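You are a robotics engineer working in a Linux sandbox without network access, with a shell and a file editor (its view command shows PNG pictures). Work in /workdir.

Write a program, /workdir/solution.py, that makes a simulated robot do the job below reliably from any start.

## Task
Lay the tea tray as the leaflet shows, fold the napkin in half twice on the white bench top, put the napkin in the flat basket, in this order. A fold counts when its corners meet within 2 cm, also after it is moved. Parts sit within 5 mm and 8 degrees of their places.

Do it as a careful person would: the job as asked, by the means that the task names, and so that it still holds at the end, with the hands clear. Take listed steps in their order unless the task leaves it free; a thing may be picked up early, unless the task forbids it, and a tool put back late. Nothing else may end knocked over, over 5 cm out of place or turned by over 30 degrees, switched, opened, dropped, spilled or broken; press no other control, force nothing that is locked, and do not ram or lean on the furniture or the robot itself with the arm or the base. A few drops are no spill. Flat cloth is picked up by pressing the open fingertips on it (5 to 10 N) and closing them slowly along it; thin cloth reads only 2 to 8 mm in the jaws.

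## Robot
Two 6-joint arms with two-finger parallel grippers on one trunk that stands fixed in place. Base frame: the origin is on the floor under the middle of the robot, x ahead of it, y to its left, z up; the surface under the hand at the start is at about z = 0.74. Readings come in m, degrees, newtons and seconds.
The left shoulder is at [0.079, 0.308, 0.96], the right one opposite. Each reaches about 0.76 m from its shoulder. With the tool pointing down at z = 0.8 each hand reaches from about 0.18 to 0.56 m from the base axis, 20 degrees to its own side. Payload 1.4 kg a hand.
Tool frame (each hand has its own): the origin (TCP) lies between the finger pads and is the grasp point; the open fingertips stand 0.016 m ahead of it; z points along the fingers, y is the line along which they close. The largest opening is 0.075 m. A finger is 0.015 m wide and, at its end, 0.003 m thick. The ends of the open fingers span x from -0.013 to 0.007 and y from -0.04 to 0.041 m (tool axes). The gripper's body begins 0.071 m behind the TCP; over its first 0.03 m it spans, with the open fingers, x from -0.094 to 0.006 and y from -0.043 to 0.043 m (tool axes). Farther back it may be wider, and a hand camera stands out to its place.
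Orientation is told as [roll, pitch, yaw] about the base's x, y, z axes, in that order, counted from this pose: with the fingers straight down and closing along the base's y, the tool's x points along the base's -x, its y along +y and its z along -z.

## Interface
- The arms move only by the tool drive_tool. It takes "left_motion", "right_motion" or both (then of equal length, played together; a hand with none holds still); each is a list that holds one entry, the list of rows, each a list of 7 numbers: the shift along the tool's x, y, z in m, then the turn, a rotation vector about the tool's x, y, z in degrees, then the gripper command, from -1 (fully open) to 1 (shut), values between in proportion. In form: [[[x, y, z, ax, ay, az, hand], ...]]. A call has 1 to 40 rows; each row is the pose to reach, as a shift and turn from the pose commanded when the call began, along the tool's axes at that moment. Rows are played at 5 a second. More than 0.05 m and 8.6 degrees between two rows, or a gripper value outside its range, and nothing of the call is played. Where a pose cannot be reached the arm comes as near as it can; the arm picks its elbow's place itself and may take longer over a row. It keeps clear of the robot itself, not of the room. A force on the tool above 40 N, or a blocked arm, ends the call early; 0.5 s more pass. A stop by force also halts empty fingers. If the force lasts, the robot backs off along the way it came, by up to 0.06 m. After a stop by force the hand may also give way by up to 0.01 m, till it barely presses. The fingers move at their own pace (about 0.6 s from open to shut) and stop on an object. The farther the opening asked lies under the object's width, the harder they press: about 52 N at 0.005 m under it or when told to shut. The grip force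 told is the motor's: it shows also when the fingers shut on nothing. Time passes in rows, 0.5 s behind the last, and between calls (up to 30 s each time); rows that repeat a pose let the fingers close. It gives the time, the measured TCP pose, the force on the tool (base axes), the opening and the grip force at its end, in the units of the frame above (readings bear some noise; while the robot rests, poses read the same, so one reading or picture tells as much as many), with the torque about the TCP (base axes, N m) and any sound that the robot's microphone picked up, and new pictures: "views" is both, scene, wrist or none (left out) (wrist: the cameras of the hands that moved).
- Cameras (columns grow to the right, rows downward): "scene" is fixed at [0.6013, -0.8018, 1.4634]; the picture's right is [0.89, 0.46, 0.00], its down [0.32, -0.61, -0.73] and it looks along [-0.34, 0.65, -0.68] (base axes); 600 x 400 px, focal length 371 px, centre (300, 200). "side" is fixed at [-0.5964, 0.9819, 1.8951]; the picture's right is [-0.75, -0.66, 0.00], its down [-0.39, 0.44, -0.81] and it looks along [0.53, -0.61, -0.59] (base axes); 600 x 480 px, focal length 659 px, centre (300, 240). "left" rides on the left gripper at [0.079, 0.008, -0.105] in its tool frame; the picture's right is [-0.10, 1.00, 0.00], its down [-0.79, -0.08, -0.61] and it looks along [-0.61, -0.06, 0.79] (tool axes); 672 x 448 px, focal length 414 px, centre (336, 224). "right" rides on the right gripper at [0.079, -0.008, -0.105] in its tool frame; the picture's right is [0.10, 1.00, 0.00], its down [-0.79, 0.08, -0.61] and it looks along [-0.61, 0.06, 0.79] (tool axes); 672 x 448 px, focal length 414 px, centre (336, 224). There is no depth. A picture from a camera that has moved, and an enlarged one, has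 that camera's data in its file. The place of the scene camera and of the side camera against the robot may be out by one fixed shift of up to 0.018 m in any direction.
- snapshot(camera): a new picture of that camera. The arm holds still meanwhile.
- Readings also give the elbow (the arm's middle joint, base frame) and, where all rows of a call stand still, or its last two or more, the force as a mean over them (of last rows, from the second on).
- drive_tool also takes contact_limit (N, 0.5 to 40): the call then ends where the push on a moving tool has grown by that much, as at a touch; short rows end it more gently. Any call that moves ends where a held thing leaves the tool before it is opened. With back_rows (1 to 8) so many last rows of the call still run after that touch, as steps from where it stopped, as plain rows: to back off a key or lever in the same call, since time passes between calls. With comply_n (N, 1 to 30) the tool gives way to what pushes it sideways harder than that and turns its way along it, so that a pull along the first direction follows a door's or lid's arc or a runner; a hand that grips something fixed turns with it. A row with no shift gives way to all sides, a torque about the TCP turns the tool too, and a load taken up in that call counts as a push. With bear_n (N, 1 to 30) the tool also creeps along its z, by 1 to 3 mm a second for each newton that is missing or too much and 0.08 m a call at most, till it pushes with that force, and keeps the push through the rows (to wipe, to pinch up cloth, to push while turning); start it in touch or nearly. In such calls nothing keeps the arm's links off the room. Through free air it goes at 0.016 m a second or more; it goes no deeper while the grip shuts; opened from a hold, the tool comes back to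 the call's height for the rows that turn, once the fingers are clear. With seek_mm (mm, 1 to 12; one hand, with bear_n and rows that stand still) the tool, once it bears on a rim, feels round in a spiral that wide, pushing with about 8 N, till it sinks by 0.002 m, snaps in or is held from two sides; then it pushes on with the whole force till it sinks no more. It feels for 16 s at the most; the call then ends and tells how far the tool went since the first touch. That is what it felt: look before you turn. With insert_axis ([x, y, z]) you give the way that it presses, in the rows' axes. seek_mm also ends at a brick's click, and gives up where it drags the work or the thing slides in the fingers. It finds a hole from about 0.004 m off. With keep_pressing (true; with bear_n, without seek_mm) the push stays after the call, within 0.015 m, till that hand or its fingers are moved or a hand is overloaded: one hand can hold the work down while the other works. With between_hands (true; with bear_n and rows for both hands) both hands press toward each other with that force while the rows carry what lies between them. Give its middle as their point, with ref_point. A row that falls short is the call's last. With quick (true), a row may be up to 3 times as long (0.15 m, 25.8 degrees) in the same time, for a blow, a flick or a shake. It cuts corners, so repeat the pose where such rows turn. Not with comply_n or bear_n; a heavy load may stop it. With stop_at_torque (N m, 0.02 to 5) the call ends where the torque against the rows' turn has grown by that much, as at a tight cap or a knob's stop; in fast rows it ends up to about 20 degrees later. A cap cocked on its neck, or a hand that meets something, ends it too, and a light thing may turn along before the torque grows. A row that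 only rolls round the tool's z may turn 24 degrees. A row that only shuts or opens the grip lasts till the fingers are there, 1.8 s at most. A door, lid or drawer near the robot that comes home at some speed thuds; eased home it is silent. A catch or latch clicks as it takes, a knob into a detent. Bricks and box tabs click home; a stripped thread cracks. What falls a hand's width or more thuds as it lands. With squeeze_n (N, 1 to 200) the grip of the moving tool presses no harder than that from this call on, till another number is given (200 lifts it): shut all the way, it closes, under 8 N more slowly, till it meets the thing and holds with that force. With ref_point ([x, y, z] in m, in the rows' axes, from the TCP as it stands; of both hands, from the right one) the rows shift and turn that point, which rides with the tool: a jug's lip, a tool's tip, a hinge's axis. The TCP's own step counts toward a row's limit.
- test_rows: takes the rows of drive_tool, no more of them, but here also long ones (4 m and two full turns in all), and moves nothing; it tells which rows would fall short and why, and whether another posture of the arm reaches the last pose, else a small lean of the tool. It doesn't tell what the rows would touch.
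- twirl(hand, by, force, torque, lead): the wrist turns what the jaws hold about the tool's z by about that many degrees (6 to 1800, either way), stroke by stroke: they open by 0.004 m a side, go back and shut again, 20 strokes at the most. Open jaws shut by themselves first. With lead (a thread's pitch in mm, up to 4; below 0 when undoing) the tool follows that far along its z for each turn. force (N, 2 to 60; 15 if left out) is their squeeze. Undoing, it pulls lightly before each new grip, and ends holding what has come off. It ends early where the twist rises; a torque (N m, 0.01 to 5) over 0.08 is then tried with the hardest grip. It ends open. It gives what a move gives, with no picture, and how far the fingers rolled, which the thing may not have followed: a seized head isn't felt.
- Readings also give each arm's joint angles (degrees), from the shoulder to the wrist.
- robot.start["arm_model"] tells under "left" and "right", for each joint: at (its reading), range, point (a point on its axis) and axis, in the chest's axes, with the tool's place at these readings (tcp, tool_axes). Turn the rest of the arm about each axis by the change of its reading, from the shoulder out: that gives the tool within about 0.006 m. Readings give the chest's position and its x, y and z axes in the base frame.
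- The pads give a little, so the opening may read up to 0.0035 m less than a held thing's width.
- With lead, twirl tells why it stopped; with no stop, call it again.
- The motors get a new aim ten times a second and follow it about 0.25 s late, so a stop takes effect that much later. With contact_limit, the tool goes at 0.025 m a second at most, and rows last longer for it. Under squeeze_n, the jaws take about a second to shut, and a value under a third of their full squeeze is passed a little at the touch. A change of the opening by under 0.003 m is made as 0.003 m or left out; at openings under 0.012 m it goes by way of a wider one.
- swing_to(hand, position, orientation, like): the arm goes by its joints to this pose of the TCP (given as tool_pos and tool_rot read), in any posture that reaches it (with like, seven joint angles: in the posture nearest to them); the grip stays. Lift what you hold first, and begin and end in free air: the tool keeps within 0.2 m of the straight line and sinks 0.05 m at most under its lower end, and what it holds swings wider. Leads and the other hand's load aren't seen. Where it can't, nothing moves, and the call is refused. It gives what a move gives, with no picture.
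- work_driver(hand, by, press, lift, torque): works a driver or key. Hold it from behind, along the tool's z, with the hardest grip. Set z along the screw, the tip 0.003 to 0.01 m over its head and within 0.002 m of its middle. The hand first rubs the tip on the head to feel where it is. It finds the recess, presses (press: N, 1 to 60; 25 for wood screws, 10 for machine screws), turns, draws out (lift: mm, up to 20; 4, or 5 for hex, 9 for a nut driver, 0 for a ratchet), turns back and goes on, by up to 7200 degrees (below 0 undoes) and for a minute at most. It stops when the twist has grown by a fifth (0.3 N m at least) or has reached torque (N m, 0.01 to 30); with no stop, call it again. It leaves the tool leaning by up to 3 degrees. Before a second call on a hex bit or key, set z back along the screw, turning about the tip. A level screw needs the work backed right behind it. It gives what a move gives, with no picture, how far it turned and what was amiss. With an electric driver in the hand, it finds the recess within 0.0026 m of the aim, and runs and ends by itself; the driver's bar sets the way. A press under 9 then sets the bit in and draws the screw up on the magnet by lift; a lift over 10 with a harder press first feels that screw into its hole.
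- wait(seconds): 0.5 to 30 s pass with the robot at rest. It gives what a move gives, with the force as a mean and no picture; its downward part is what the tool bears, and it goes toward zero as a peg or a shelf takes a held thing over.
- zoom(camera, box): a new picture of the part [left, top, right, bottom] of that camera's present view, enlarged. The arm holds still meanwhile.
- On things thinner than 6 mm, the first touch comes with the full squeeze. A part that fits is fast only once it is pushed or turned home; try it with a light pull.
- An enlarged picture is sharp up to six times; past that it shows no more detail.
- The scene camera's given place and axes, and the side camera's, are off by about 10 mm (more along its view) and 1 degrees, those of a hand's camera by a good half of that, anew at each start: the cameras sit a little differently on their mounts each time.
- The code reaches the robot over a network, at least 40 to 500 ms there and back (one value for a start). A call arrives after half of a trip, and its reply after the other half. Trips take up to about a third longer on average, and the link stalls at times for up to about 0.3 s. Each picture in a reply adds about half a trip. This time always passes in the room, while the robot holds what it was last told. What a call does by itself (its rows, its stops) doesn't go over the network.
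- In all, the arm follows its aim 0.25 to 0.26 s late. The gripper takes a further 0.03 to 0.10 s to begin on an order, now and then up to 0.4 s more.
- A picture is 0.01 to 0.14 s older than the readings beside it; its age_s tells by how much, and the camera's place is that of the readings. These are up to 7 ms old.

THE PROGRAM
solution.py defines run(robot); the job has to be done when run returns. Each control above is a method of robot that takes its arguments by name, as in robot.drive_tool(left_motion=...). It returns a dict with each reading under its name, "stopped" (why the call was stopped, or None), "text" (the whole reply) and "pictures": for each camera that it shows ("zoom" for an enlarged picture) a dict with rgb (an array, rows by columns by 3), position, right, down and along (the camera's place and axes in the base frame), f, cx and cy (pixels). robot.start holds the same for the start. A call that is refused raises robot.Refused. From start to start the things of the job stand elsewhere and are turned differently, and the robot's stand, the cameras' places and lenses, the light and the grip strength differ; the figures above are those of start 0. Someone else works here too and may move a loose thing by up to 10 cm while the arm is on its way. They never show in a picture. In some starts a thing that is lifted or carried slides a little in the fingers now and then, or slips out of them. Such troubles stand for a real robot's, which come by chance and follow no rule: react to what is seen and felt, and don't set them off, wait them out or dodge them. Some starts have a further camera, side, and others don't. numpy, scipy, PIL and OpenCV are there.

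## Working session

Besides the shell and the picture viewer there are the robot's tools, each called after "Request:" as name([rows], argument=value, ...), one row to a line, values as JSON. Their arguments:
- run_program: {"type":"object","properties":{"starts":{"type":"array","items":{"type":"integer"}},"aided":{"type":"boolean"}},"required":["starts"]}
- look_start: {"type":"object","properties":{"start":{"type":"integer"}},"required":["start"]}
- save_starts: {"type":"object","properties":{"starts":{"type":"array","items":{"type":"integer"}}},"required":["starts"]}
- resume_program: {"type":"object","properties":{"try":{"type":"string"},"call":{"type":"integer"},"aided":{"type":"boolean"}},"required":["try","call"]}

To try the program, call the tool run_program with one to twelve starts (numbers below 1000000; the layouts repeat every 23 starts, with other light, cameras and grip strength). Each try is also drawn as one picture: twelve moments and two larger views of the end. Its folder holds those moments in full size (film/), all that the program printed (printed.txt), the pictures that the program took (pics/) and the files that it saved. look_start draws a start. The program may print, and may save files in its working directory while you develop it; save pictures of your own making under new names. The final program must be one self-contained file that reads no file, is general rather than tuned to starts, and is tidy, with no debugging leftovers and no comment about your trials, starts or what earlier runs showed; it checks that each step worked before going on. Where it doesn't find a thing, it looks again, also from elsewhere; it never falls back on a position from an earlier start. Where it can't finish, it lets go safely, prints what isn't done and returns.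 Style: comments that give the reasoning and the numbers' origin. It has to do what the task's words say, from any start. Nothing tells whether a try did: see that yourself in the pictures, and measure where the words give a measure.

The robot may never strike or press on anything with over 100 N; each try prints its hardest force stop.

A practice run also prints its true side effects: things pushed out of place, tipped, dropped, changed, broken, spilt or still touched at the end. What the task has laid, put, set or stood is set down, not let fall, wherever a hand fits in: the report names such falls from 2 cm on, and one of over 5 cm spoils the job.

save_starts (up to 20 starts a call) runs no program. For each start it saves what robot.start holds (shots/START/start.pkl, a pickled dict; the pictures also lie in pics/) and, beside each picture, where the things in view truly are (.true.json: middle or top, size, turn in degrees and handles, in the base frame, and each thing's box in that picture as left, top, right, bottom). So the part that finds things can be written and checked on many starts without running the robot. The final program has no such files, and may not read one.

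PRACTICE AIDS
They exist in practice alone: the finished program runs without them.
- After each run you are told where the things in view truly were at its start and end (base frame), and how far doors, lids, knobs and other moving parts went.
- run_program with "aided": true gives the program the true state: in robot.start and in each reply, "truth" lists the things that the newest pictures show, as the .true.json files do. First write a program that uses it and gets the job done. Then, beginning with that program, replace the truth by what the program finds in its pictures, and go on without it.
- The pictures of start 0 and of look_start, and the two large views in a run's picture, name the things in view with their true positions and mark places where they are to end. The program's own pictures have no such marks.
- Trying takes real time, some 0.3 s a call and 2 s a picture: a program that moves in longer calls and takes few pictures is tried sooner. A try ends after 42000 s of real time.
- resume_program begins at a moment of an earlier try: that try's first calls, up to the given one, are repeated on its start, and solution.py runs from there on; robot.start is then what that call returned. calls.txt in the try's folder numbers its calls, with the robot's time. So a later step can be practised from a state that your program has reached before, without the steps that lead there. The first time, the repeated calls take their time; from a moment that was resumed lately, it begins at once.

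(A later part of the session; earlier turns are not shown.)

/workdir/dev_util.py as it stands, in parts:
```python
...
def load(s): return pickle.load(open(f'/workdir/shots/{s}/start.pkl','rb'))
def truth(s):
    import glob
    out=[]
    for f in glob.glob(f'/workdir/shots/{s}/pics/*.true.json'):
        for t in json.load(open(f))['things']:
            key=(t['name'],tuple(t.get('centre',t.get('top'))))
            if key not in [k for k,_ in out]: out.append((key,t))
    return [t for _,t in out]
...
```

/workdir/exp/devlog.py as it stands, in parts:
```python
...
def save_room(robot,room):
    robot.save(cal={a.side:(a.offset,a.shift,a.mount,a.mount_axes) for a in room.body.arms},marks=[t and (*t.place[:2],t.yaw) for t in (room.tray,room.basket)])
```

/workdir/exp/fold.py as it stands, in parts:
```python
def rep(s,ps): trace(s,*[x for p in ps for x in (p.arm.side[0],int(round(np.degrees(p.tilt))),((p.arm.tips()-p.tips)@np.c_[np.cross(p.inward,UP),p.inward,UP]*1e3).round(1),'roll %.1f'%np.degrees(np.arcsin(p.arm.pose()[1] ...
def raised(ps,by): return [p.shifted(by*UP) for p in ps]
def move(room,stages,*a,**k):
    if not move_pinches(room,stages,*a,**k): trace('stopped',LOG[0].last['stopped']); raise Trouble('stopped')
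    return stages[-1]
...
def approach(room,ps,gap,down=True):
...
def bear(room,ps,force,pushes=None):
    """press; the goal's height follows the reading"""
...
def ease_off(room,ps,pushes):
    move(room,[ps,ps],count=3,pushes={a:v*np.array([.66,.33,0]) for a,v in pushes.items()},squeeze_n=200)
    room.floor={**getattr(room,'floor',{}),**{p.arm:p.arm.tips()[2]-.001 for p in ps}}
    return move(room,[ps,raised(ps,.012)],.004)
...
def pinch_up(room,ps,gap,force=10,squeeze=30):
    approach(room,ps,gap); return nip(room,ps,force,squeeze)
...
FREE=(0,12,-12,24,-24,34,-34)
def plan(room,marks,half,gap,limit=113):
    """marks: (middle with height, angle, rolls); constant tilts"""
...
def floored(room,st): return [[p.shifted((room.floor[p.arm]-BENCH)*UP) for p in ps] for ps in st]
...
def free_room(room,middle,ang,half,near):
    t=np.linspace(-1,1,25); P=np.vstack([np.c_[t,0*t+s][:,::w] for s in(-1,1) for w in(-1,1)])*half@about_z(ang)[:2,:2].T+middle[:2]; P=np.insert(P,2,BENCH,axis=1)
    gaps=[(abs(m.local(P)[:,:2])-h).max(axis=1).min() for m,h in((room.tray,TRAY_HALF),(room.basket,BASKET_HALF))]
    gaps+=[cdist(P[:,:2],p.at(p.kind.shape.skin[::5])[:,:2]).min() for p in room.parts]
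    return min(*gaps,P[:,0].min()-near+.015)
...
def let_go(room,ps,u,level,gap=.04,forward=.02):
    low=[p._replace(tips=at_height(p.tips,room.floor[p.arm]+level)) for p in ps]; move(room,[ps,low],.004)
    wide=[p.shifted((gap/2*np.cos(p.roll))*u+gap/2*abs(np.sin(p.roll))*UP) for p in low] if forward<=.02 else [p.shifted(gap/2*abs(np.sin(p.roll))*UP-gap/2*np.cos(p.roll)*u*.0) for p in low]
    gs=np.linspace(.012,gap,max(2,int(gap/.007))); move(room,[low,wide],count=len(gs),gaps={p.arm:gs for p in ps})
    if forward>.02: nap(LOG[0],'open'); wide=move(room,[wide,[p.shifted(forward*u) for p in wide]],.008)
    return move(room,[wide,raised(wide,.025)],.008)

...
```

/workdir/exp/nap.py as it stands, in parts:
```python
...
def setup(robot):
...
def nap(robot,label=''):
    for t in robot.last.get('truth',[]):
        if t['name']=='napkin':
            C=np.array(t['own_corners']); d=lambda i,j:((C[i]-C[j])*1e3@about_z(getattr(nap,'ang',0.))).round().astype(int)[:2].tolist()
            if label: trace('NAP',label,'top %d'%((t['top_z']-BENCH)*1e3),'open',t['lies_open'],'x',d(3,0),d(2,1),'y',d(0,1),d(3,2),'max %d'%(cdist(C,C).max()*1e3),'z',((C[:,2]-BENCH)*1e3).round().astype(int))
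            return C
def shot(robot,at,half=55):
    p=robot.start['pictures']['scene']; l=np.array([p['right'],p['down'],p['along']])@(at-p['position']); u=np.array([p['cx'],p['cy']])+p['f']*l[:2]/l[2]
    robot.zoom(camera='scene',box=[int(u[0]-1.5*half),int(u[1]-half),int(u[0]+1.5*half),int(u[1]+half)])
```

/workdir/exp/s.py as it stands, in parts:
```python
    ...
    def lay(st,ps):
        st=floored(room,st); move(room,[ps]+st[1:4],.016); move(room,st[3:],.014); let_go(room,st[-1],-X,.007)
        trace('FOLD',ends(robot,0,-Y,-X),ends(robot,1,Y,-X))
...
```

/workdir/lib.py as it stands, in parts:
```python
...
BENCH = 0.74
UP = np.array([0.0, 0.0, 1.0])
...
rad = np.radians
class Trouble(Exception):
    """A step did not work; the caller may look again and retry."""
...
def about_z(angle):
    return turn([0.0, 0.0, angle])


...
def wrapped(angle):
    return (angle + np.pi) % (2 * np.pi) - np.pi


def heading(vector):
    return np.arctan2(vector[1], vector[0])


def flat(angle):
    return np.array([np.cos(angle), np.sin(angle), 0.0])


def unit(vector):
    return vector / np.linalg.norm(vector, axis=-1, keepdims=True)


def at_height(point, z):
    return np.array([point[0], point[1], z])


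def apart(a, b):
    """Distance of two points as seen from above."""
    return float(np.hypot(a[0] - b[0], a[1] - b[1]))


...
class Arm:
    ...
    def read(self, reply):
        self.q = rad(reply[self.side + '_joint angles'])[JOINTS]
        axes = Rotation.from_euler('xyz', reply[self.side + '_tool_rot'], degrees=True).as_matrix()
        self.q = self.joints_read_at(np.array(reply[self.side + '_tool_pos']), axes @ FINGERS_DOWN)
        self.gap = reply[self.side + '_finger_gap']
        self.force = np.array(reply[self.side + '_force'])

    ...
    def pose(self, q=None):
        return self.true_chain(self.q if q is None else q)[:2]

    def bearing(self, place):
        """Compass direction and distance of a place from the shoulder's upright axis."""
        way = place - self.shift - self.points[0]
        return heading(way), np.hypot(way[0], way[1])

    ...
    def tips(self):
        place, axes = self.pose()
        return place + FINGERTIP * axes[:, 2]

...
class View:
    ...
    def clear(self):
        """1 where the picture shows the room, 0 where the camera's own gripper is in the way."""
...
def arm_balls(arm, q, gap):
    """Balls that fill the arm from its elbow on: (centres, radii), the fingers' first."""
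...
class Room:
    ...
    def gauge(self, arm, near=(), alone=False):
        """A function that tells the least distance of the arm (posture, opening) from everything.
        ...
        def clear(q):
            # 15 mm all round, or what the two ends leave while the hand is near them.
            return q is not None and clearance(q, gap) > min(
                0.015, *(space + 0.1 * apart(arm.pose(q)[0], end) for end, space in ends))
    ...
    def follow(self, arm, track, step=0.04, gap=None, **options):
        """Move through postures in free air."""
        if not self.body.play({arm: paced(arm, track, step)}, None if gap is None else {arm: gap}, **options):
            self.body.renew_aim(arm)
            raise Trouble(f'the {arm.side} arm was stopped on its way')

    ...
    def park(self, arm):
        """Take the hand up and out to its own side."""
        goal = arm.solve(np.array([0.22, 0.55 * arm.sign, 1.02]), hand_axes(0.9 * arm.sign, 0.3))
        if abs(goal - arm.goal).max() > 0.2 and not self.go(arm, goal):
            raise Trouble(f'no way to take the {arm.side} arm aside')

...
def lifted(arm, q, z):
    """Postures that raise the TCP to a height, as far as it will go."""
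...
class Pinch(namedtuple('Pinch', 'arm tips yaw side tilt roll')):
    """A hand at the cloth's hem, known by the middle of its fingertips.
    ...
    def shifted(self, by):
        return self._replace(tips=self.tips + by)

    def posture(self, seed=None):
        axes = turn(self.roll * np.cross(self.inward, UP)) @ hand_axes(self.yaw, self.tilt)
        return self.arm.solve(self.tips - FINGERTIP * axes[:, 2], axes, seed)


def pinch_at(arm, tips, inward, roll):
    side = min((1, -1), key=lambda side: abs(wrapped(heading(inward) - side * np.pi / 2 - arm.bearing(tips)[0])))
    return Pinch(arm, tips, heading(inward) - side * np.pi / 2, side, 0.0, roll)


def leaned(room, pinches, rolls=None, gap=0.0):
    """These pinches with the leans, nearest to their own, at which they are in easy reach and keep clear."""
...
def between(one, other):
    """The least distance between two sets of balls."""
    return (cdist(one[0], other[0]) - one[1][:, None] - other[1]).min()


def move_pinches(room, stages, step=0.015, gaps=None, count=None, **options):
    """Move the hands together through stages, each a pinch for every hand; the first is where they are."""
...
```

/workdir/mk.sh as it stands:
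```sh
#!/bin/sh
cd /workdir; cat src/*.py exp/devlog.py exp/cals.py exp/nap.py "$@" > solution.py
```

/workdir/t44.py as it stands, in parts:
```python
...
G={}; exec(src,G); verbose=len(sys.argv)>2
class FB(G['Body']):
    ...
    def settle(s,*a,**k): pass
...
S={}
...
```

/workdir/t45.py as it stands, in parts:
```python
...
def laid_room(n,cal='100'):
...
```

```bash
cd /workdir && cat > exp/t.py <<'E'
X,Y=flat(0),flat(np.pi/2)
def scrape(room,ps,gap,force,step=.0022,most=10):
    ps=[p._replace(roll=np.arcsin(step/gap)) for p in ps]; approach(room,ps,gap); ps,pushes=bear(room,ps,force); start=ps
    def at(g):
        roll=min(np.arcsin(step/max(g,.008)),rad(most))
        return [p._replace(roll=roll,tips=p.tips+(g*np.sin(roll)-gap*np.sin(p.roll))/2*UP) for p in start]
    now=gap; rep('press',ps)
    for _ in range(4):
        gs=np.linspace(now,.013,max(2,int((now-.013)/.005)+1))
        if now<.016 or move_pinches(room,[at(g) for g in gs],count=1,gaps={p.arm:np.r_[gs[1:]] for p in ps},pushes=pushes): break
        now=max(p.arm.gap for p in ps); pushes=bear(room,at(now),force)[1]; trace('halt',now)
    move_pinches(room,[at(.013),at(.004)],count=1,gaps={p.arm:0 for p in ps},pushes=pushes,squeeze_n=30); ps=at(.004); move_pinches(room,[ps,ps],count=3,pushes=pushes,squeeze_n=200)
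    rep('shut',ps); return ease_off(room,ps,pushes)
def lay_marks(middle,ang,d,L=.133,D=.045):
    u=d*flat(ang); end=middle+(L-.076)*u
    return [(at_height(end-a*u,BENCH+z),ang,FREE if z>.03 else (0,)) for a,z in [(L+.034+D,L+.014),(L+.019+D,L+.004),(L-.006+D,L-.006),(L-.041+D,L-.034),(.025+D,.045),(.01+D/2,.022),(0,.01)]]
def plan_first(room,centre,ang0,half,prefer):
    """strip along x; way: +1 lays toward +y"""
    near=min(.235,centre[0]-.16); options=[]
    for way,y,x in product((1,-1),np.arange(-.14,.101,.02),(.378,.39)):
        m=np.array([x,y,BENCH]); s=free_room(room,m-way*.05*Y,0.,np.array([.152,.125]),near)
        if s>.008: options.append((abs(y)+.05*(way!=prefer)+2*max(0,.025-s)+(x-.378),m,way))
    for k,(_,m,way) in enumerate(sorted(options,key=lambda o:o[0])[:30]):
        for s in (1,-1) if m[1]+centre[1]<.03 else (-1,1):
            a=s*np.pi/2; d=way*s; lay=lay_marks(m,a,d); top=at_height(centre,lay[0][0][2]); off=(lay[-1][0]+.022*way*Y,a,(0,)); first=(at_height(centre,BENCH+.001),ang0+a,(0,))
            if not plan(room,[first,off,lay[0]],half,.055): continue
            st=plan(room,[first,(at_height(centre,BENCH+.07),ang0+a,FREE)]+[(top+t*(lay[0][0]-top),a+ang0*(1-t),FREE) for t in(0,.5)]+lay+[off],half,.055)
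            if st: trace('FIRST',m,way,s,k,[round(np.degrees(p.tilt)) for p in st[0]]); return st[:-1],m,way
    raise Trouble('no plan')
def state(robot,label):
    C=nap(robot); t=[t for t in robot.last['truth'] if t['name']=='napkin'][0]
    trace(label,*[np.round((C[i]-C[state.base])*1e3).astype(int) for i in state.order],'max %d top %d open %.2f'%(cdist(C,C).max()*1e3,(t['top_z']-BENCH)*1e3,t['lies_open']),(C[state.base]*1e3).round()); return C
def picture(robot,tag,at,arm=None):
    robot.tag=tag; shot(robot,at,50); robot.tag=''
def run(robot):
    robot,room,n=setup(robot); B=room.body; nap.ang=0.
    i='100 102 103 11 8 15 2 0 19 111 108 21'.split().index(n)
    try:
        C=nap(robot); c=C.mean(0)
        st,mid,way=plan_first(room,c,heading((C[[3,2]]-C[[0,1]]).mean(0)),.122,(-1,-1,1)[i%3])
        nb,nt,ft,fb=(1,0,3,2) if way<0 else (0,1,2,3); state.base,state.order=nb,(nt,ft,fb)
        ps=pinch_up(room,st[0],.055); st=floored(room,st); move(room,[ps]+st[1:4],.016); move(room,st[3:],.014); let_go(room,st[-1],way*Y,.007)
        C=nap(robot); trace('F1 near',((C[nt]-C[nb])*1e3).round(),'far',((C[ft]-C[fb])*1e3).round())
        # second fold
        hem,crease=B.arms[way>0],B.arms[way<0]; gap=.05; roll=(45,45,30)[i//4]; high=(.075,.095)[i%2]
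        for a in B.arms: room.follow(a,lifted(a,a.goal,.84))
        def frame():
            C=nap(robot); u=unit(at_height(C[[ft,fb]].mean(0)-C[[nt,nb]].mean(0),0)); return C,u,way*np.cross(UP,u)
        def pair(point,u,v,z,roll,tilts):
            return [Pinch(a,at_height(point+(a is crease)*.094*v,room.floor[a]+z),heading(u)-a.sign*np.pi/2,-a.sign,rad(t),rad(roll)) for a,t in zip(B.arms,tilts)]
        for attempt in range(3):
            C,u,v=frame(); g=(max(C[[ft,fb]]@u)+.008-gap/2)*u+(max(C[[ft,fb]]@v)+.02)*v
            for tilts in ((32,32),(40,32),(32,40),(40,40),(48,32),(32,48),None):
                if tilts is None: raise Trouble('far end out of reach')
                ps=pair(g,u,v,.001,3,tilts); qs=[p.posture() for p in ps]
                if all(q is not None and q[2]>rad(33) for q in qs): break
            trace('SECOND0',g,tilts)
            if attempt==0: room.park(max(B.arms,key=lambda a:-a.pose(a.goal)[0][0]))
            ps=scrape(room,ps,gap,12); picture(robot,'grip',g)
            up=[p._replace(tips=p.tips+.025*UP+.01*u,roll=rad(-10)) for p in ps]; move(room,[ps,up],.012); D=nap(robot)
            trace('GRIP hem %.1f crease %.1f'%(hem.gap*1e3,crease.gap*1e3),'top',((D[ft]-hem.tips())*1e3).round(),'bottom',((D[fb]-hem.tips())*1e3).round())
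            if D[fb][2]>BENCH+.015 and D[ft][2]>BENCH+.015 and crease.gap>.0008: break
            low=pair(g,u,v,.012,0,tilts); move(room,[up,low],.008); wide=[p.shifted(.021*u) for p in low]; move_pinches(room,[low,wide],count=5,gaps={a:np.linspace(.012,.05,5) for a in B.arms}); move(room,[wide,raised(wide,.04)],.012)
        else: raise Trouble('no grip')
        C=D; inset=(hem.tips()-C[[ft,fb]].mean(0))@v; pull=max(0,(.325 if roll>35 else .30)-.038-C[[nt,nb],0].mean())+.008
        out=[p._replace(tips=p.tips+pull*u,roll=rad(-25)) for p in up]; move(room,[up,out],.012); C=nap(robot); N=C[[nt,nb]].mean(0); u=unit(at_height(hem.tips()-inset*v-N,0)); v=way*np.cross(UP,u)
        def at(s,z,r): return pair(N+s*u+inset*v,u,v,z,-r,tilts)
        path=[at(.235,.8*high,25),at(.19,high,25),at(.13,.9*high,30)]; move(room,[out]+path,.012); picture(robot,'flip',N+.15*u+.07*v); C=nap(robot); trace('slid',((C[[nt,nb]].mean(0)-N)*1e3).round()); N=C[[nt,nb]].mean(0)
        path=[path[-1],at(.085,.05,roll-5),at(.055,.03,roll)]; move(room,path,.01); B.settle(B.arms,.0015,2); C=nap(robot); trace('slid',((C[[nt,nb]].mean(0)-N)*1e3).round()); N=C[[nt,nb]].mean(0)
        down=at(.038,.012,roll); move(room,[path[-1],down],.006); rep('down',down); state(robot,'held'); picture(robot,'down',N+.08*u+.07*v)
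        back=np.sin(rad(roll))*-u+np.cos(rad(roll))*UP; wide=[p.shifted(.021*(np.cos(rad(roll))*u+np.sin(rad(roll))*UP)) for p in down]
        move_pinches(room,[down,wide],count=5,gaps={a:np.linspace(.012,.045,5) for a in B.arms}); state(robot,'open'); picture(robot,'open',N+.08*u+.07*v)
        away=[p.shifted(.04*back) for p in wide]; move(room,[wide,away,[p._replace(tips=p.tips+.05*UP+.01*u,roll=rad(-10)) for p in away]],.008,gaps={a:.045 for a in B.arms})
        room.park(B.left); C=state(robot,'PACKET'); picture(robot,'packet',N+.08*u+.07*v)
        # carry
        a=B.right; inset=(.05,.07)[i//2%2]; gap=.054
        for attempt in range(3):
            C=nap(robot); g=(min(C@u)-.008+gap/2)*u+(np.median(C@v)+inset)*v
            ps=leaned(room,[pinch_at(a,at_height(g,BENCH+.001),u,0.)],gap=gap); ps=scrape(room,ps,gap,12,step=.004)
            up=[p._replace(tips=p.tips+.07*UP+.03*u,roll=0.) for p in ps]; move(room,[ps,up],.012); D=state(robot,'LIFT %.1f'%(a.gap*1e3)); picture(robot,'lift',g+.06*u)
            if D[:,2].min()>BENCH+.008: break
            low=[p._replace(tips=p.tips-.008*u,roll=0.) for p in ps]; move(room,[up,low],.008); wide=[p.shifted(-.021*u) for p in low]; move_pinches(room,[low,wide],count=5,gaps={a:np.linspace(.012,.05,5)}); move(room,[wide,raised(wide,.04)],.012); state(robot,'back')
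        else: raise Trouble('no packet grip')
        p=up[0]; k=room.basket
        for ang in sorted(k.yaw+np.arange(4)*np.pi/2,key=lambda t:abs(wrapped(t-heading(u)+rad(80)))):
            w=flat(ang); side=(inset-.075)*way*np.cross(UP,w); yaw=p.yaw+wrapped(ang-heading(u))
            try:
                st=[up]
                for point,z,yw in [(p.tips+.05*u,.17,p.yaw),((p.tips+k.place)/2+.03*u,.175,(p.yaw+yaw)/2)]+[(k.place+side+s*w,z,yaw) for s,z in((.085,.17),(.08,.125),(.055,.10),(.01,.06),(-.03,.03),(-.045,.02))]:
                    st.append(leaned(room,[st[-1][0]._replace(tips=at_height(point,BENCH+z),yaw=yw)]))
                break
            except Trouble: pass
        move(room,st[:3],.016); state(robot,'hang'); picture(robot,'hang',st[2][0].tips-.06*UP); move(room,st[2:],.012); state(robot,'laid'); picture(robot,'laid',k.place)
        low=st[-1]; wide=[p.shifted(-.018*w) for p in low]; move_pinches(room,[low,wide],count=5,gaps={a:np.linspace(.012,.05,5)}); move(room,[wide,raised(wide,.05)],.008); room.park(a); state(robot,'BASKET'); picture(robot,'basket',k.place)
    except Trouble as e: print('GAVE UP',e); trace('GAVE UP',e)
    except Exception:
        import traceback; trace(traceback.format_exc()); print('CRASH')
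    finally: save_room(robot,room)
E
./mk.sh exp/fold.py exp/t.py
cat > t51.py <<'E'
# dry run with a crude cloth stand-in (strip along x)
exec(open('t44.py').read().split("S={}")[0]); S={}
def trace(*a):
    if a[0]=='FIRST': S['first']=a[1],a[2]
    if a[0]=='F1 near': S['f1']=1
    if str(a[0]).startswith('SECOND0'): S['g']=1
    if a[0]=='PACKET': S['p']=1
    if verbose or a[0] in('FIRST','SECOND0','skip','GAVE UP') or 'Traceback' in str(a[0]): print(*a,end=' | ')
G['Body']=FB; G['shot']=lambda *a:None; G['save_room']=lambda r,room: print(' rows',room.body.n,'arms apart',round(room.body.worst,3))
nap0=G['nap']; init=FB.__init__
def keep(s,r): init(s,r); S['B']=s
FB.__init__=keep
def fake_nap(robot,label=''):
    C=nap0(robot,'').copy()
    if 'first' in S:
        m,way=S['first']; C=m-[0,.074*way,0]+np.outer([-1,-1,1,1],[.152,0,0])
        if 'g' in S:
            t=S['B'].arms[way>0].tips()
            if 'p' in S: C[:]=C[0]; C[:,0]=.287; C[:,2]+=.02
            else: S['x']=max(S.get('x',0),t[0]-.266,C[0,0]); C[:2,0]=S['x']; C[2:]=t-[0,.02*way,0]
    return C
G['nap']=fake_nap
for n in (sys.argv[1].split(',')):
    class R: start=dict(load(int(n)%23),truth=truth(int(n)%23)); Refused=Exception; wait=lambda **k:dict(R.start,pictures={})
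    G['trace']=trace; S.clear(); G['os'].getcwd=lambda:'start'+n; print(n,end=' '); t0=time.time(); G['run'](R); print('   %.0fs'%(time.time()-t0))
E
(python3 t51.py 100,102,103,11,8,15 > v/1.txt 2>&1 & python3 t51.py 2,0,19,111,108,21 > v/2.txt 2>&1; wait; cat v/1.txt v/2.txt | cut -c1-700)
```

```text
100 FIRST [ 0.378 -0.02   0.74 ] -1 1 0 [0, 16] | CLASH -0.005 ['run:2099', 'follow:1163']
SECOND0 [0.513 0.034 0.   ] (32, 32) |  rows 554 arms apart -0.005
   6s
102 GAVE UP no plan
GAVE UP no plan |  rows 0 arms apart 1
   5s
103 FIRST [0.378 0.    0.74 ] -1 1 7 [0, 16] | CLASH -0.002 ['run:2099', 'follow:1163']
SECOND0 [0.513 0.054 0.   ] (32, 32) |  rows 560 arms apart -0.002
   8s
11 FIRST [ 0.378 -0.02   0.74 ] -1 1 1 [0, 16] | CLASH -0.004 ['run:2099', 'follow:1163']
SECOND0 [0.513 0.034 0.   ] (32, 32) |  rows 563 arms apart -0.004
   6s
8 FIRST [ 0.378 -0.02   0.74 ] -1 1 0 [0, 16] | CLASH -0.003 ['run:2099', 'follow:1163']
SECOND0 [0.513 0.034 0.   ] (32, 32) |  rows 555 arms apart -0.003
   5s
15 GAVE UP no plan
GAVE UP no plan |  rows 0 arms apart 1
   1s
2 GAVE UP no plan
GAVE UP no plan |  rows 0 arms apart 1
   2s
0 GAVE UP no plan
GAVE UP no plan |  rows 0 arms apart 1
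   2s
19 GAVE UP no plan
GAVE UP no plan |  rows 0 arms apart 1
   1s
111 GAVE UP no plan
GAVE UP no plan |  rows 0 arms apart 1
   3s
108 GAVE UP no plan
GAVE UP no plan |  rows 0 arms apart 1
   4s
21 GAVE UP no plan
GAVE UP no plan |  rows 0 arms apart 1
   2s
```

```bash
cd /workdir && cat > t52.py <<'E'
from t45 import *
room,C=laid_room(8); room.tray=room.basket=None; room.parts=[]
arms=room.body.arms; G={a:room.gauge(a,alone=True) for a in arms}
def cand(a,x,y,z,yaw=0):
    out={}
    for t in (-16,-8,0,8,16,24,32,40,48):
        q=Pinch(a,np.array([x,y,BENCH+z]),rad(yaw),1,rad(t),0.).posture()
        if q is not None and q[2]>rad(36) and abs(q[5])<rad(113) and G[a](q,.03)>.003: out[t]=arm_balls(a,q,.03)
    return out
for xs,half in ((.378,.122),(.39,.122),(.39,.112)):
  for z in (.002,.15):
    print(xs,half,z)
    for y in (.2,.15,.1,.05,0,-.05,-.1,-.15,-.2):
        N,F=cand(arms[0],xs-half,y,z),cand(arms[1],xs+half,y,z)
        best=max([(round(between(N[a],F[b])*1e3),a,b) for a in N for b in F],default=None)
        print('   y',y,'near(left)',list(N),'far(right)',list(F),best)
E
python3 t52.py
```

```text
0.378 0.122 0.002
   y 0.2 near(left) [-16, -8, 0] far(right) [] None
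   y 0.15 near(left) [-16, -8, 0] far(right) [48] (-48, -8, 48)
   y 0.1 near(left) [-16, -8, 0] far(right) [32, 40, 48] (-2, 0, 32)
   y 0.05 near(left) [-16, -8, 0] far(right) [24, 32, 40, 48] (8, 0, 24)
   y 0 near(left) [-16, -8, 0] far(right) [16, 24, 32, 40, 48] (13, 0, 16)
   y -0.05 near(left) [-16, -8, 0] far(right) [8, 16, 24, 32, 40, 48] (27, 0, 8)
   y -0.1 near(left) [-16, -8, 0] far(right) [0, 8, 16, 24, 32, 40, 48] (26, 0, 8)
   y -0.15 near(left) [0] far(right) [0, 8, 16, 24, 32, 40, 48] (23, 0, 8)
   y -0.2 near(left) [] far(right) [-8, 0, 8, 16, 24, 32, 40, 48] None
0.378 0.122 0.15
   y 0.2 near(left) [-16, -8, 0, 8, 16, 24, 32, 40, 48] far(right) [] None
   y 0.15 near(left) [-16, -8, 0, 8, 16, 24, 32, 40, 48] far(right) [] None
   y 0.1 near(left) [-16, -8, 0, 8, 16, 24, 32, 40, 48] far(right) [40, 48] (59, 48, 40)
   y 0.05 near(left) [-16, -8, 0, 8, 16, 24, 32, 40, 48] far(right) [32, 40, 48] (60, 48, 32)
   y 0 near(left) [-16, -8, 0, 8, 16, 24, 32, 40, 48] far(right) [24, 32, 40, 48] (61, 48, 32)
   y -0.05 near(left) [-8, 0, 8, 16, 24, 32, 40, 48] far(right) [16, 24, 32, 40, 48] (53, 48, 40)
   y -0.1 near(left) [0, 8, 16, 24, 32, 40, 48] far(right) [8, 16, 24, 32, 40, 48] (32, 48, 48)
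   y -0.15 near(left) [16, 24, 32, 40, 48] far(right) [8, 16, 24, 32, 40, 48] (14, 40, 48)
   y -0.2 near(left) [48] far(right) [0, 8, 16, 24, 32, 40, 48] (-22, 48, 48)
0.39 0.122 0.002
   y 0.2 near(left) [-16, -8, 0, 8] far(right) [] None
   y 0.15 near(left) [-16, -8, 0, 8] far(right) [48] (-41, 8, 48)
   y 0.1 near(left) [-16, -8, 0, 8] far(right) [40, 48] (-17, 8, 40)
   y 0.05 near(left) [-16, -8, 0, 8] far(right) [24, 32, 40, 48] (16, 8, 24)
   y 0 near(left) [-16, -8, 0, 8] far(right) [16, 24, 32, 40, 48] (28, 8, 16)
   y -0.05 near(left) [-16, -8, 0, 8] far(right) [8, 16, 24, 32, 40, 48] (30, 8, 16)
   y -0.1 near(left) [-16, -8, 0, 8] far(right) [8, 16, 24, 32, 40, 48] (31, 8, 8)
   y -0.15 near(left) [0, 8] far(right) [0, 8, 16, 24, 32, 40, 48] (29, 8, 16)
   y -0.2 near(left) [] far(right) [0, 8, 16, 24, 32, 40, 48] None
0.39 0.122 0.15
   y 0.2 near(left) [-16, -8, 0, 8, 16, 24, 32, 40, 48] far(right) [] None
   y 0.15 near(left) [-16, -8, 0, 8, 16, 24, 32, 40, 48] far(right) [] None
   y 0.1 near(left) [-16, -8, 0, 8, 16, 24, 32, 40, 48] far(right) [48] (47, 48, 48)
   y 0.05 near(left) [-16, -8, 0, 8, 16, 24, 32, 40, 48] far(right) [32, 40, 48] (53, 48, 40)
   y 0 near(left) [-16, -8, 0, 8, 16, 24, 32, 40, 48] far(right) [24, 32, 40, 48] (53, 48, 32)
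   y -0.05 near(left) [-8, 0, 8, 16, 24, 32, 40, 48] far(right) [16, 24, 32, 40, 48] (50, 48, 40)
   y -0.1 near(left) [0, 8, 16, 24, 32, 40, 48] far(right) [16, 24, 32, 40, 48] (33, 48, 48)
   y -0.15 near(left) [16, 24, 32, 40, 48] far(right) [8, 16, 24, 32, 40, 48] (15, 32, 32)
   y -0.2 near(left) [48] far(right) [8, 16, 24, 32, 40, 48] (-13, 48, 48)
0.39 0.112 0.002
   y 0.2 near(left) [-16, -8, 0, 8] far(right) [] None
   y 0.15 near(left) [-16, -8, 0, 8] far(right) [48] (-52, 0, 48)
   y 0.1 near(left) [-16, -8, 0, 8] far(right) [32, 40, 48] (-10, 8, 32)
   y 0.05 near(left) [-16, -8, 0, 8] far(right) [24, 32, 40, 48] (7, 8, 24)
   y 0 near(left) [-16, -8, 0, 8] far(right) [16, 24, 32, 40, 48] (11, 8, 16)
   y -0.05 near(left) [-16, -8, 0, 8] far(right) [8, 16, 24, 32, 40, 48] (22, 8, 8)
   y -0.1 near(left) [-8, 0, 8] far(right) [0, 8, 16, 24, 32, 40, 48] (22, 8, 8)
   y -0.15 near(left) [8] far(right) [0, 8, 16, 24, 32, 40, 48] (22, 8, 8)
   y -0.2 near(left) [] far(right) [-8, 0, 8, 16, 24, 32, 40, 48] None
0.39 0.112 0.15
   y 0.2 near(left) [-16, -8, 0, 8, 16, 24, 32, 40, 48] far(right) [] None
   y 0.15 near(left) [-16, -8, 0, 8, 16, 24, 32, 40, 48] far(right) [] None
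   y 0.1 near(left) [-16, -8, 0, 8, 16, 24, 32, 40, 48] far(right) [48] (34, 48, 48)
   y 0.05 near(left) [-16, -8, 0, 8, 16, 24, 32, 40, 48] far(right) [32, 40, 48] (47, 48, 32)
   y 0 near(left) [-16, -8, 0, 8, 16, 24, 32, 40, 48] far(right) [24, 32, 40, 48] (47, 48, 32)
   y -0.05 near(left) [-8, 0, 8, 16, 24, 32, 40, 48] far(right) [16, 24, 32, 40, 48] (45, 48, 32)
   y -0.1 near(left) [0, 8, 16, 24, 32, 40, 48] far(right) [8, 16, 24, 32, 40, 48] (33, 48, 40)
   y -0.15 near(left) [24, 32, 40, 48] far(right) [8, 16, 24, 32, 40, 48] (20, 48, 48)
   y -0.2 near(left) [48] far(right) [8, 16, 24, 32, 40, 48] (1, 48, 48)
```

```bash
cd /workdir && python3 - <<'E'
s=open('exp/t.py').read()
a=s.index('def plan_first'); b=s.index('def state')
s=s[:a]+'''def plan_first(room,centre,ang0,half,m):
    lay=lay_marks(m,0.,-1); top=at_height(centre,lay[0][0][2]); off=(lay[-1][0]-.022*X,0.,(0,)); first=(at_height(centre,BENCH+.001),ang0,(0,))
    st=plan(room,[first,(at_height(centre,BENCH+.07),ang0,FREE)]+[(top+t*(lay[0][0]-top),ang0*(1-t),FREE) for t in(0,.5)]+lay+[off],half,.055)
    if not st: raise Trouble('no plan')
    trace('FIRST',m,[p.side for p in st[0]],[round(np.degrees(p.tilt)) for p in st[0]]); return st[:-1]
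def plan_slide(room,spots,centre,goal,angle):
    ways=[]; ts=np.linspace(0,1,2+int(abs(angle)/.3))
    for a,spot in zip(room.body.arms,spots):
        G=room.gauge(a,alone=True); path=[at_height(centre+t*(goal-centre)+about_z(t*angle)@(spot-centre),BENCH+.002) for t in ts]; home=a.bearing(path[len(ts)//2])[0]-angle/2; found=[]
        for swing,tilt in sorted(product(range(-60,61,20),range(0,41,8)),key=lambda o:abs(o[0])/3+o[1]):
            ps=[Pinch(a,p,home+rad(swing)+t*angle,1,rad(tilt),0.) for p,t in zip(path,ts)]; balls=[]
            for p in ps+raised([ps[0],ps[-1]],.05):
                q=p.posture()
                if q is None or q[2]<rad(40) or abs(q[5])>rad(110) or G(q,0.)<.003: break
                balls.append(arm_balls(a,q,0.))
            else: found.append((abs(swing)/3+tilt,ps,balls))
            if len(found)>9: break
        ways.append(found)
    for l,r in sorted(product(*ways),key=lambda o:o[0][0]+o[1][0]):
        if min(between(x,y) for x,y in zip(l[2],r[2]))>.02: return list(zip(l[1],r[1]))
def slide(room,st,force=4):
    approach(room,st[0],0.); ps,pushes=bear(room,st[0],force); st=[[p._replace(tips=at_height(p.tips,f.tips[2])) for p,f in zip(s,ps)] for s in st]
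    move(room,st+st[-1:],.012,pushes=pushes); rep('slid',st[-1]); up=ease_off(room,st[-1],pushes); move(room,[up,raised(up,.04)],.012)
def work_y(room,cy):
    """where the strip can be turned"""
    def cost(y):
        m=np.array([.378,y,BENCH]); return abs(y)*.3+2*max(0,.02-min(free_room(room,m,a,np.array([.152,.076]),0.) for a in rad([0,30,60,90,120,150])))
    return min(np.arange(-.2,.12,.01),key=cost)
'''+s[b:]
a=s.index('        st,mid,way='); b=s.index('        # second fold')
s=s[:a]+'''        mid=np.array([.378,work_y(room,c[1]),BENCH]); st=plan_first(room,c,heading((C[[3,2]]-C[[0,1]]).mean(0)),.122,mid)
        way=1; nb,nt,ft,fb=1,2,3,0; state.base,state.order=nb,(nt,ft,fb)
        ps=pinch_up(room,st[0],.055); st=floored(room,st); move(room,[ps]+st[1:4],.016); move(room,st[3:],.014); let_go(room,st[-1],-X,.007)
        def strip(label):
            C=nap(robot); u=unit(at_height(C[[ft,fb]].mean(0)-C[[nt,nb]].mean(0),0)); v=np.cross(UP,u); F=np.c_[u,v]*1e3; c=at_height(C.mean(0)+.074*v,BENCH)
            trace(label,'near',((C[nt]-C[nb])@F).round(),'far',((C[ft]-C[fb])@F).round(),'len %d'%(apart(C[nb],C[fb])*1e3),c,'%.0f'%np.degrees(heading(u))); return c,u,v
        c,u,v=strip('F1'); goal=np.array([.375,max(y for y in np.arange(mid[1],max(mid[1],0)+.001,.01) if y==mid[1] or free_room(room,np.array([.375,y+.1,BENCH]),0.,np.array([.152,.076]),0.)>.0),BENCH])
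        for k in range(3):
            for share in (1,.5) if i%2 or k else (.5,):
                st=plan_slide(room,[c+s*.1*u-.02*v for s in (1,-1)],c,c+share**2*(goal-c),-share*heading(u))
                if st: break
            else: raise Trouble('no slide')
            trace('SLIDE',share,[(round(np.degrees(p.yaw)),round(np.degrees(p.tilt))) for p in st[0]],c+share**2*(goal-c),-share*heading(u)); slide(room,st); c,u,v=strip('turned'); picture(robot,'turned',c)
            if abs(heading(u))<.1 and apart(c,goal)<.012: break
'''+s[b:]
s=s.replace("hem,crease=B.arms[way>0],B.arms[way<0]","hem,crease=B.right,B.left").replace("        for a in B.arms: room.follow(a,lifted(a,a.goal,.84))\n","")
s=s.replace("if attempt==0: room.park(max(B.arms,key=lambda a:-a.pose(a.goal)[0][0]))","if attempt==0: room.park(B.right)")
open('exp/t.py','w').write(s)
s=open('t51.py').read()
s=s.replace("if a[0]=='FIRST': S['first']=a[1],a[2]","if a[0]=='FIRST': S['first']=a[1],np.pi/2\n    if a[0]=='SLIDE': S['first']=a[3],S['first'][1]+a[4]").replace("m,way=S['first']; C=m-[0,.074*way,0]+np.outer([-1,-1,1,1],[.152,0,0])","m,ang=S['first']; way=1; C=m-.074*flat(ang+np.pi/2)+np.outer([1,-1,-1,1],.152*flat(ang))")
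s=s.replace("C[:]=C[0];","C[:]=C[1];").replace("t[0]-.266,C[0,0]); C[:2,0]=S['x']; C[2:]=t","t[0]-.266,C[1,0]); C[1:3,0]=S['x']; C[[0,3]]=t").replace("('FIRST','SECOND0'","('FIRST','SLIDE','SECOND0'")
open('t51.py','w').write(s)
E
./mk.sh exp/fold.py exp/t.py; (python3 t51.py 100,102,103,11,8,15 > v/1.txt 2>&1 & python3 t51.py 2,0,19,111,108,21 > v/2.txt 2>&1; wait; cat v/1.txt v/2.txt | cut -c1-700)
```

```text
100 FIRST [3.78000000e-01 1.66533454e-16 7.40000000e-01] [1, -1] [8, 8] | SLIDE 0.5 [(-7, 8), (59, 8)] [3.77250000e-01 1.66533454e-16 7.40000000e-01] -0.7853981633974483 | SLIDE 1 [(-12, 24), (72, 16)] [3.75000000e-01 1.66533454e-16 7.40000000e-01] -0.7853981633974481 | SECOND0 [ 0.51  -0.054  0.   ] (32, 32) |  rows 704 arms apart 0.022
   5s
102 FIRST [0.378 0.01  0.74 ] [1, -1] [8, 8] | SLIDE 1 [(14, 16), (65, 8)] [0.375 0.01  0.74 ] -1.5707963267948966 | SECOND0 [ 0.51  -0.044  0.   ] (32, 32) |  rows 638 arms apart 0.022
   5s
103 FIRST [3.78000000e-01 1.66533454e-16 7.40000000e-01] [1, -1] [8, 8] | SLIDE 0.5 [(-7, 0), (59, 8)] [3.77250000e-01 1.66533454e-16 7.40000000e-01] -0.7853981633974483 | SLIDE 1 [(-32, 24), (113, 8)] [3.75000000e-01 1.66533454e-16 7.40000000e-01] -0.7853981633974481 | SECOND0 [ 0.51  -0.054  0.   ] (32, 32) |  rows 708 arms apart 0.021
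   6s
11 FIRST [3.78000000e-01 1.66533454e-16 7.40000000e-01] [1, -1] [8, 8] | SLIDE 1 [(14, 16), (46, 8)] [3.75000000e-01 1.66533454e-16 7.40000000e-01] -1.5707963267948966 | SECOND0 [ 0.51  -0.054  0.   ] (32, 32) |  rows 638 arms apart 0.026
   5s
8 FIRST [3.78000000e-01 1.66533454e-16 7.40000000e-01] [1, -1] [8, 8] | SLIDE 0.5 [(-7, 8), (60, 8)] [3.77250000e-01 1.66533454e-16 7.40000000e-01] -0.7853981633974483 | SLIDE 1 [(-12, 24), (73, 16)] [3.75000000e-01 1.66533454e-16 7.40000000e-01] -0.7853981633974481 | SECOND0 [ 0.51  -0.054  0.   ] (32, 32) |  rows 705 arms apart 0.023
   5s
15 FIRST [0.378 0.06  0.74 ] [1, -1] [8, 0] | SLIDE 1 [(22, 8), (33, 0)] [0.375 0.06  0.74 ] -1.5707963267948966 | SECOND0 [0.51  0.006 0.   ] (32, 32) | GAVE UP no way to take the right arm aside
GAVE UP no way to take the right arm aside |  rows 251 arms apart 0.013
   3s
2 FIRST [0.378 0.01  0.74 ] [1, -1] [8, 8] | SLIDE 0.5 [(-6, 0), (60, 8)] [0.37725 0.01    0.74   ] -0.7853981633974483 | SLIDE 1 [(-31, 24), (53, 8)] [0.375 0.01  0.74 ] -0.7853981633974481 | SECOND0 [ 0.51  -0.044  0.   ] (32, 32) |  rows 691 arms apart 0.022
   5s
0 FIRST [ 0.378 -0.15   0.74 ] [1, -1] [0, 8] | SLIDE 1 [(24, 32), (26, 0)] [ 0.375 -0.08   0.74 ] -1.5707963267948966 | SECOND0 [ 0.51  -0.134  0.   ] (40, 32) | GAVE UP the left arm does not reach that far
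GAVE UP the left arm does not reach that far |  rows 332 arms apart 0.028
   4s
19 FIRST [ 0.378 -0.03   0.74 ] [1, -1] [8, 8] | SLIDE 0.5 [(-11, 8), (55, 8)] [ 0.37725 -0.0275   0.74   ] -0.7853981633974483 | SLIDE 1 [(-15, 24), (69, 16)] [ 0.375 -0.02   0.74 ] -0.785398163397448 | SECOND0 [ 0.51  -0.074  0.   ] (32, 32) |  rows 698 arms apart 0.023
   5s
111 FIRST [ 0.378 -0.03   0.74 ] [1, -1] [8, 8] | SLIDE 1 [(11, 24), (81, 8)] [ 0.375 -0.02   0.74 ] -1.5707963267948966 | SECOND0 [ 0.51  -0.074  0.   ] (32, 32) |  rows 631 arms apart 0.02
   5s
108 FIRST [ 0.378 -0.07   0.74 ] [1, -1] [0, 8] | SLIDE 0.5 [(-15, 8), (26, 0)] [ 0.37725 -0.0675   0.74   ] -0.7853981633974483 | SLIDE 1 [(-19, 24), (62, 16)] [ 0.375 -0.06   0.74 ] -0.7853981633974482 | SECOND0 [ 0.51  -0.114  0.   ] (32, 32) |  rows 706 arms apart 0.013
   5s
21 FIRST [ 0.378 -0.05   0.74 ] [1, -1] [0, 8] | SLIDE 1 [(9, 32), (77, 8)] [ 0.375 -0.05   0.74 ] -1.5707963267948966 | SECOND0 [ 0.51  -0.104  0.   ] (32, 32) | GAVE UP the left arm does not reach that far
GAVE UP the left arm does not reach that far |  rows 320 arms apart 0.011
   3s
```

```bash
cd /workdir && python3 - <<'E'
s=open('exp/t.py').read()
s=s.replace("if attempt==0: room.park(B.right)","""if attempt==0:
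                try: room.park(B.right)
                except Trouble: room.park(B.left)""")
s=s.replace("ps=pair(g,u,v,.001,3,tilts); qs=[p.posture() for p in ps]","ps=pair(g,u,v,.001,3,tilts); qs=[p.posture() for p in ps+pair(g,u,v,.05,3,tilts)+pair(g,u,v,.002,10,tilts)]")
s=s.replace("q[2]>rad(33)","q[2]>rad(26)").replace("except Trouble as e: print('GAVE UP',e); trace('GAVE UP',e)","except Trouble as e:\n        import traceback; print('GAVE UP',e); trace('GAVE UP',e,[f.name+str(f.lineno) for f in traceback.extract_tb(e.__traceback__)])")
open('exp/t.py','w').write(s)
E
./mk.sh exp/fold.py exp/t.py; (python3 t51.py 0,15 > v/1.txt 2>&1 & python3 t51.py 21,108 > v/2.txt 2>&1; wait; cat v/1.txt v/2.txt | cut -c1-700)
```

```text
0 FIRST [ 0.378 -0.15   0.74 ] [1, -1] [0, 8] | SLIDE 1 [(24, 32), (26, 0)] [ 0.375 -0.08   0.74 ] -1.5707963267948966 | SECOND0 [ 0.51  -0.134  0.   ] (48, 32) |  rows 650 arms apart 0.028
   5s
15 FIRST [0.378 0.06  0.74 ] [1, -1] [8, 0] | SLIDE 1 [(22, 8), (33, 0)] [0.375 0.06  0.74 ] -1.5707963267948966 | SECOND0 [0.51  0.006 0.   ] (32, 32) |  rows 662 arms apart 0.013
   6s
21 FIRST [ 0.378 -0.05   0.74 ] [1, -1] [0, 8] | SLIDE 1 [(9, 32), (77, 8)] [ 0.375 -0.05   0.74 ] -1.5707963267948966 | SECOND0 [ 0.51  -0.104  0.   ] (40, 32) |  rows 630 arms apart 0.011
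   5s
108 FIRST [ 0.378 -0.07   0.74 ] [1, -1] [0, 8] | SLIDE 0.5 [(-15, 8), (26, 0)] [ 0.37725 -0.0675   0.74   ] -0.7853981633974483 | SLIDE 1 [(-19, 24), (62, 16)] [ 0.375 -0.06   0.74 ] -0.7853981633974482 | SECOND0 [ 0.51  -0.114  0.   ] (32, 32) |  rows 706 arms apart 0.013
   5s
```

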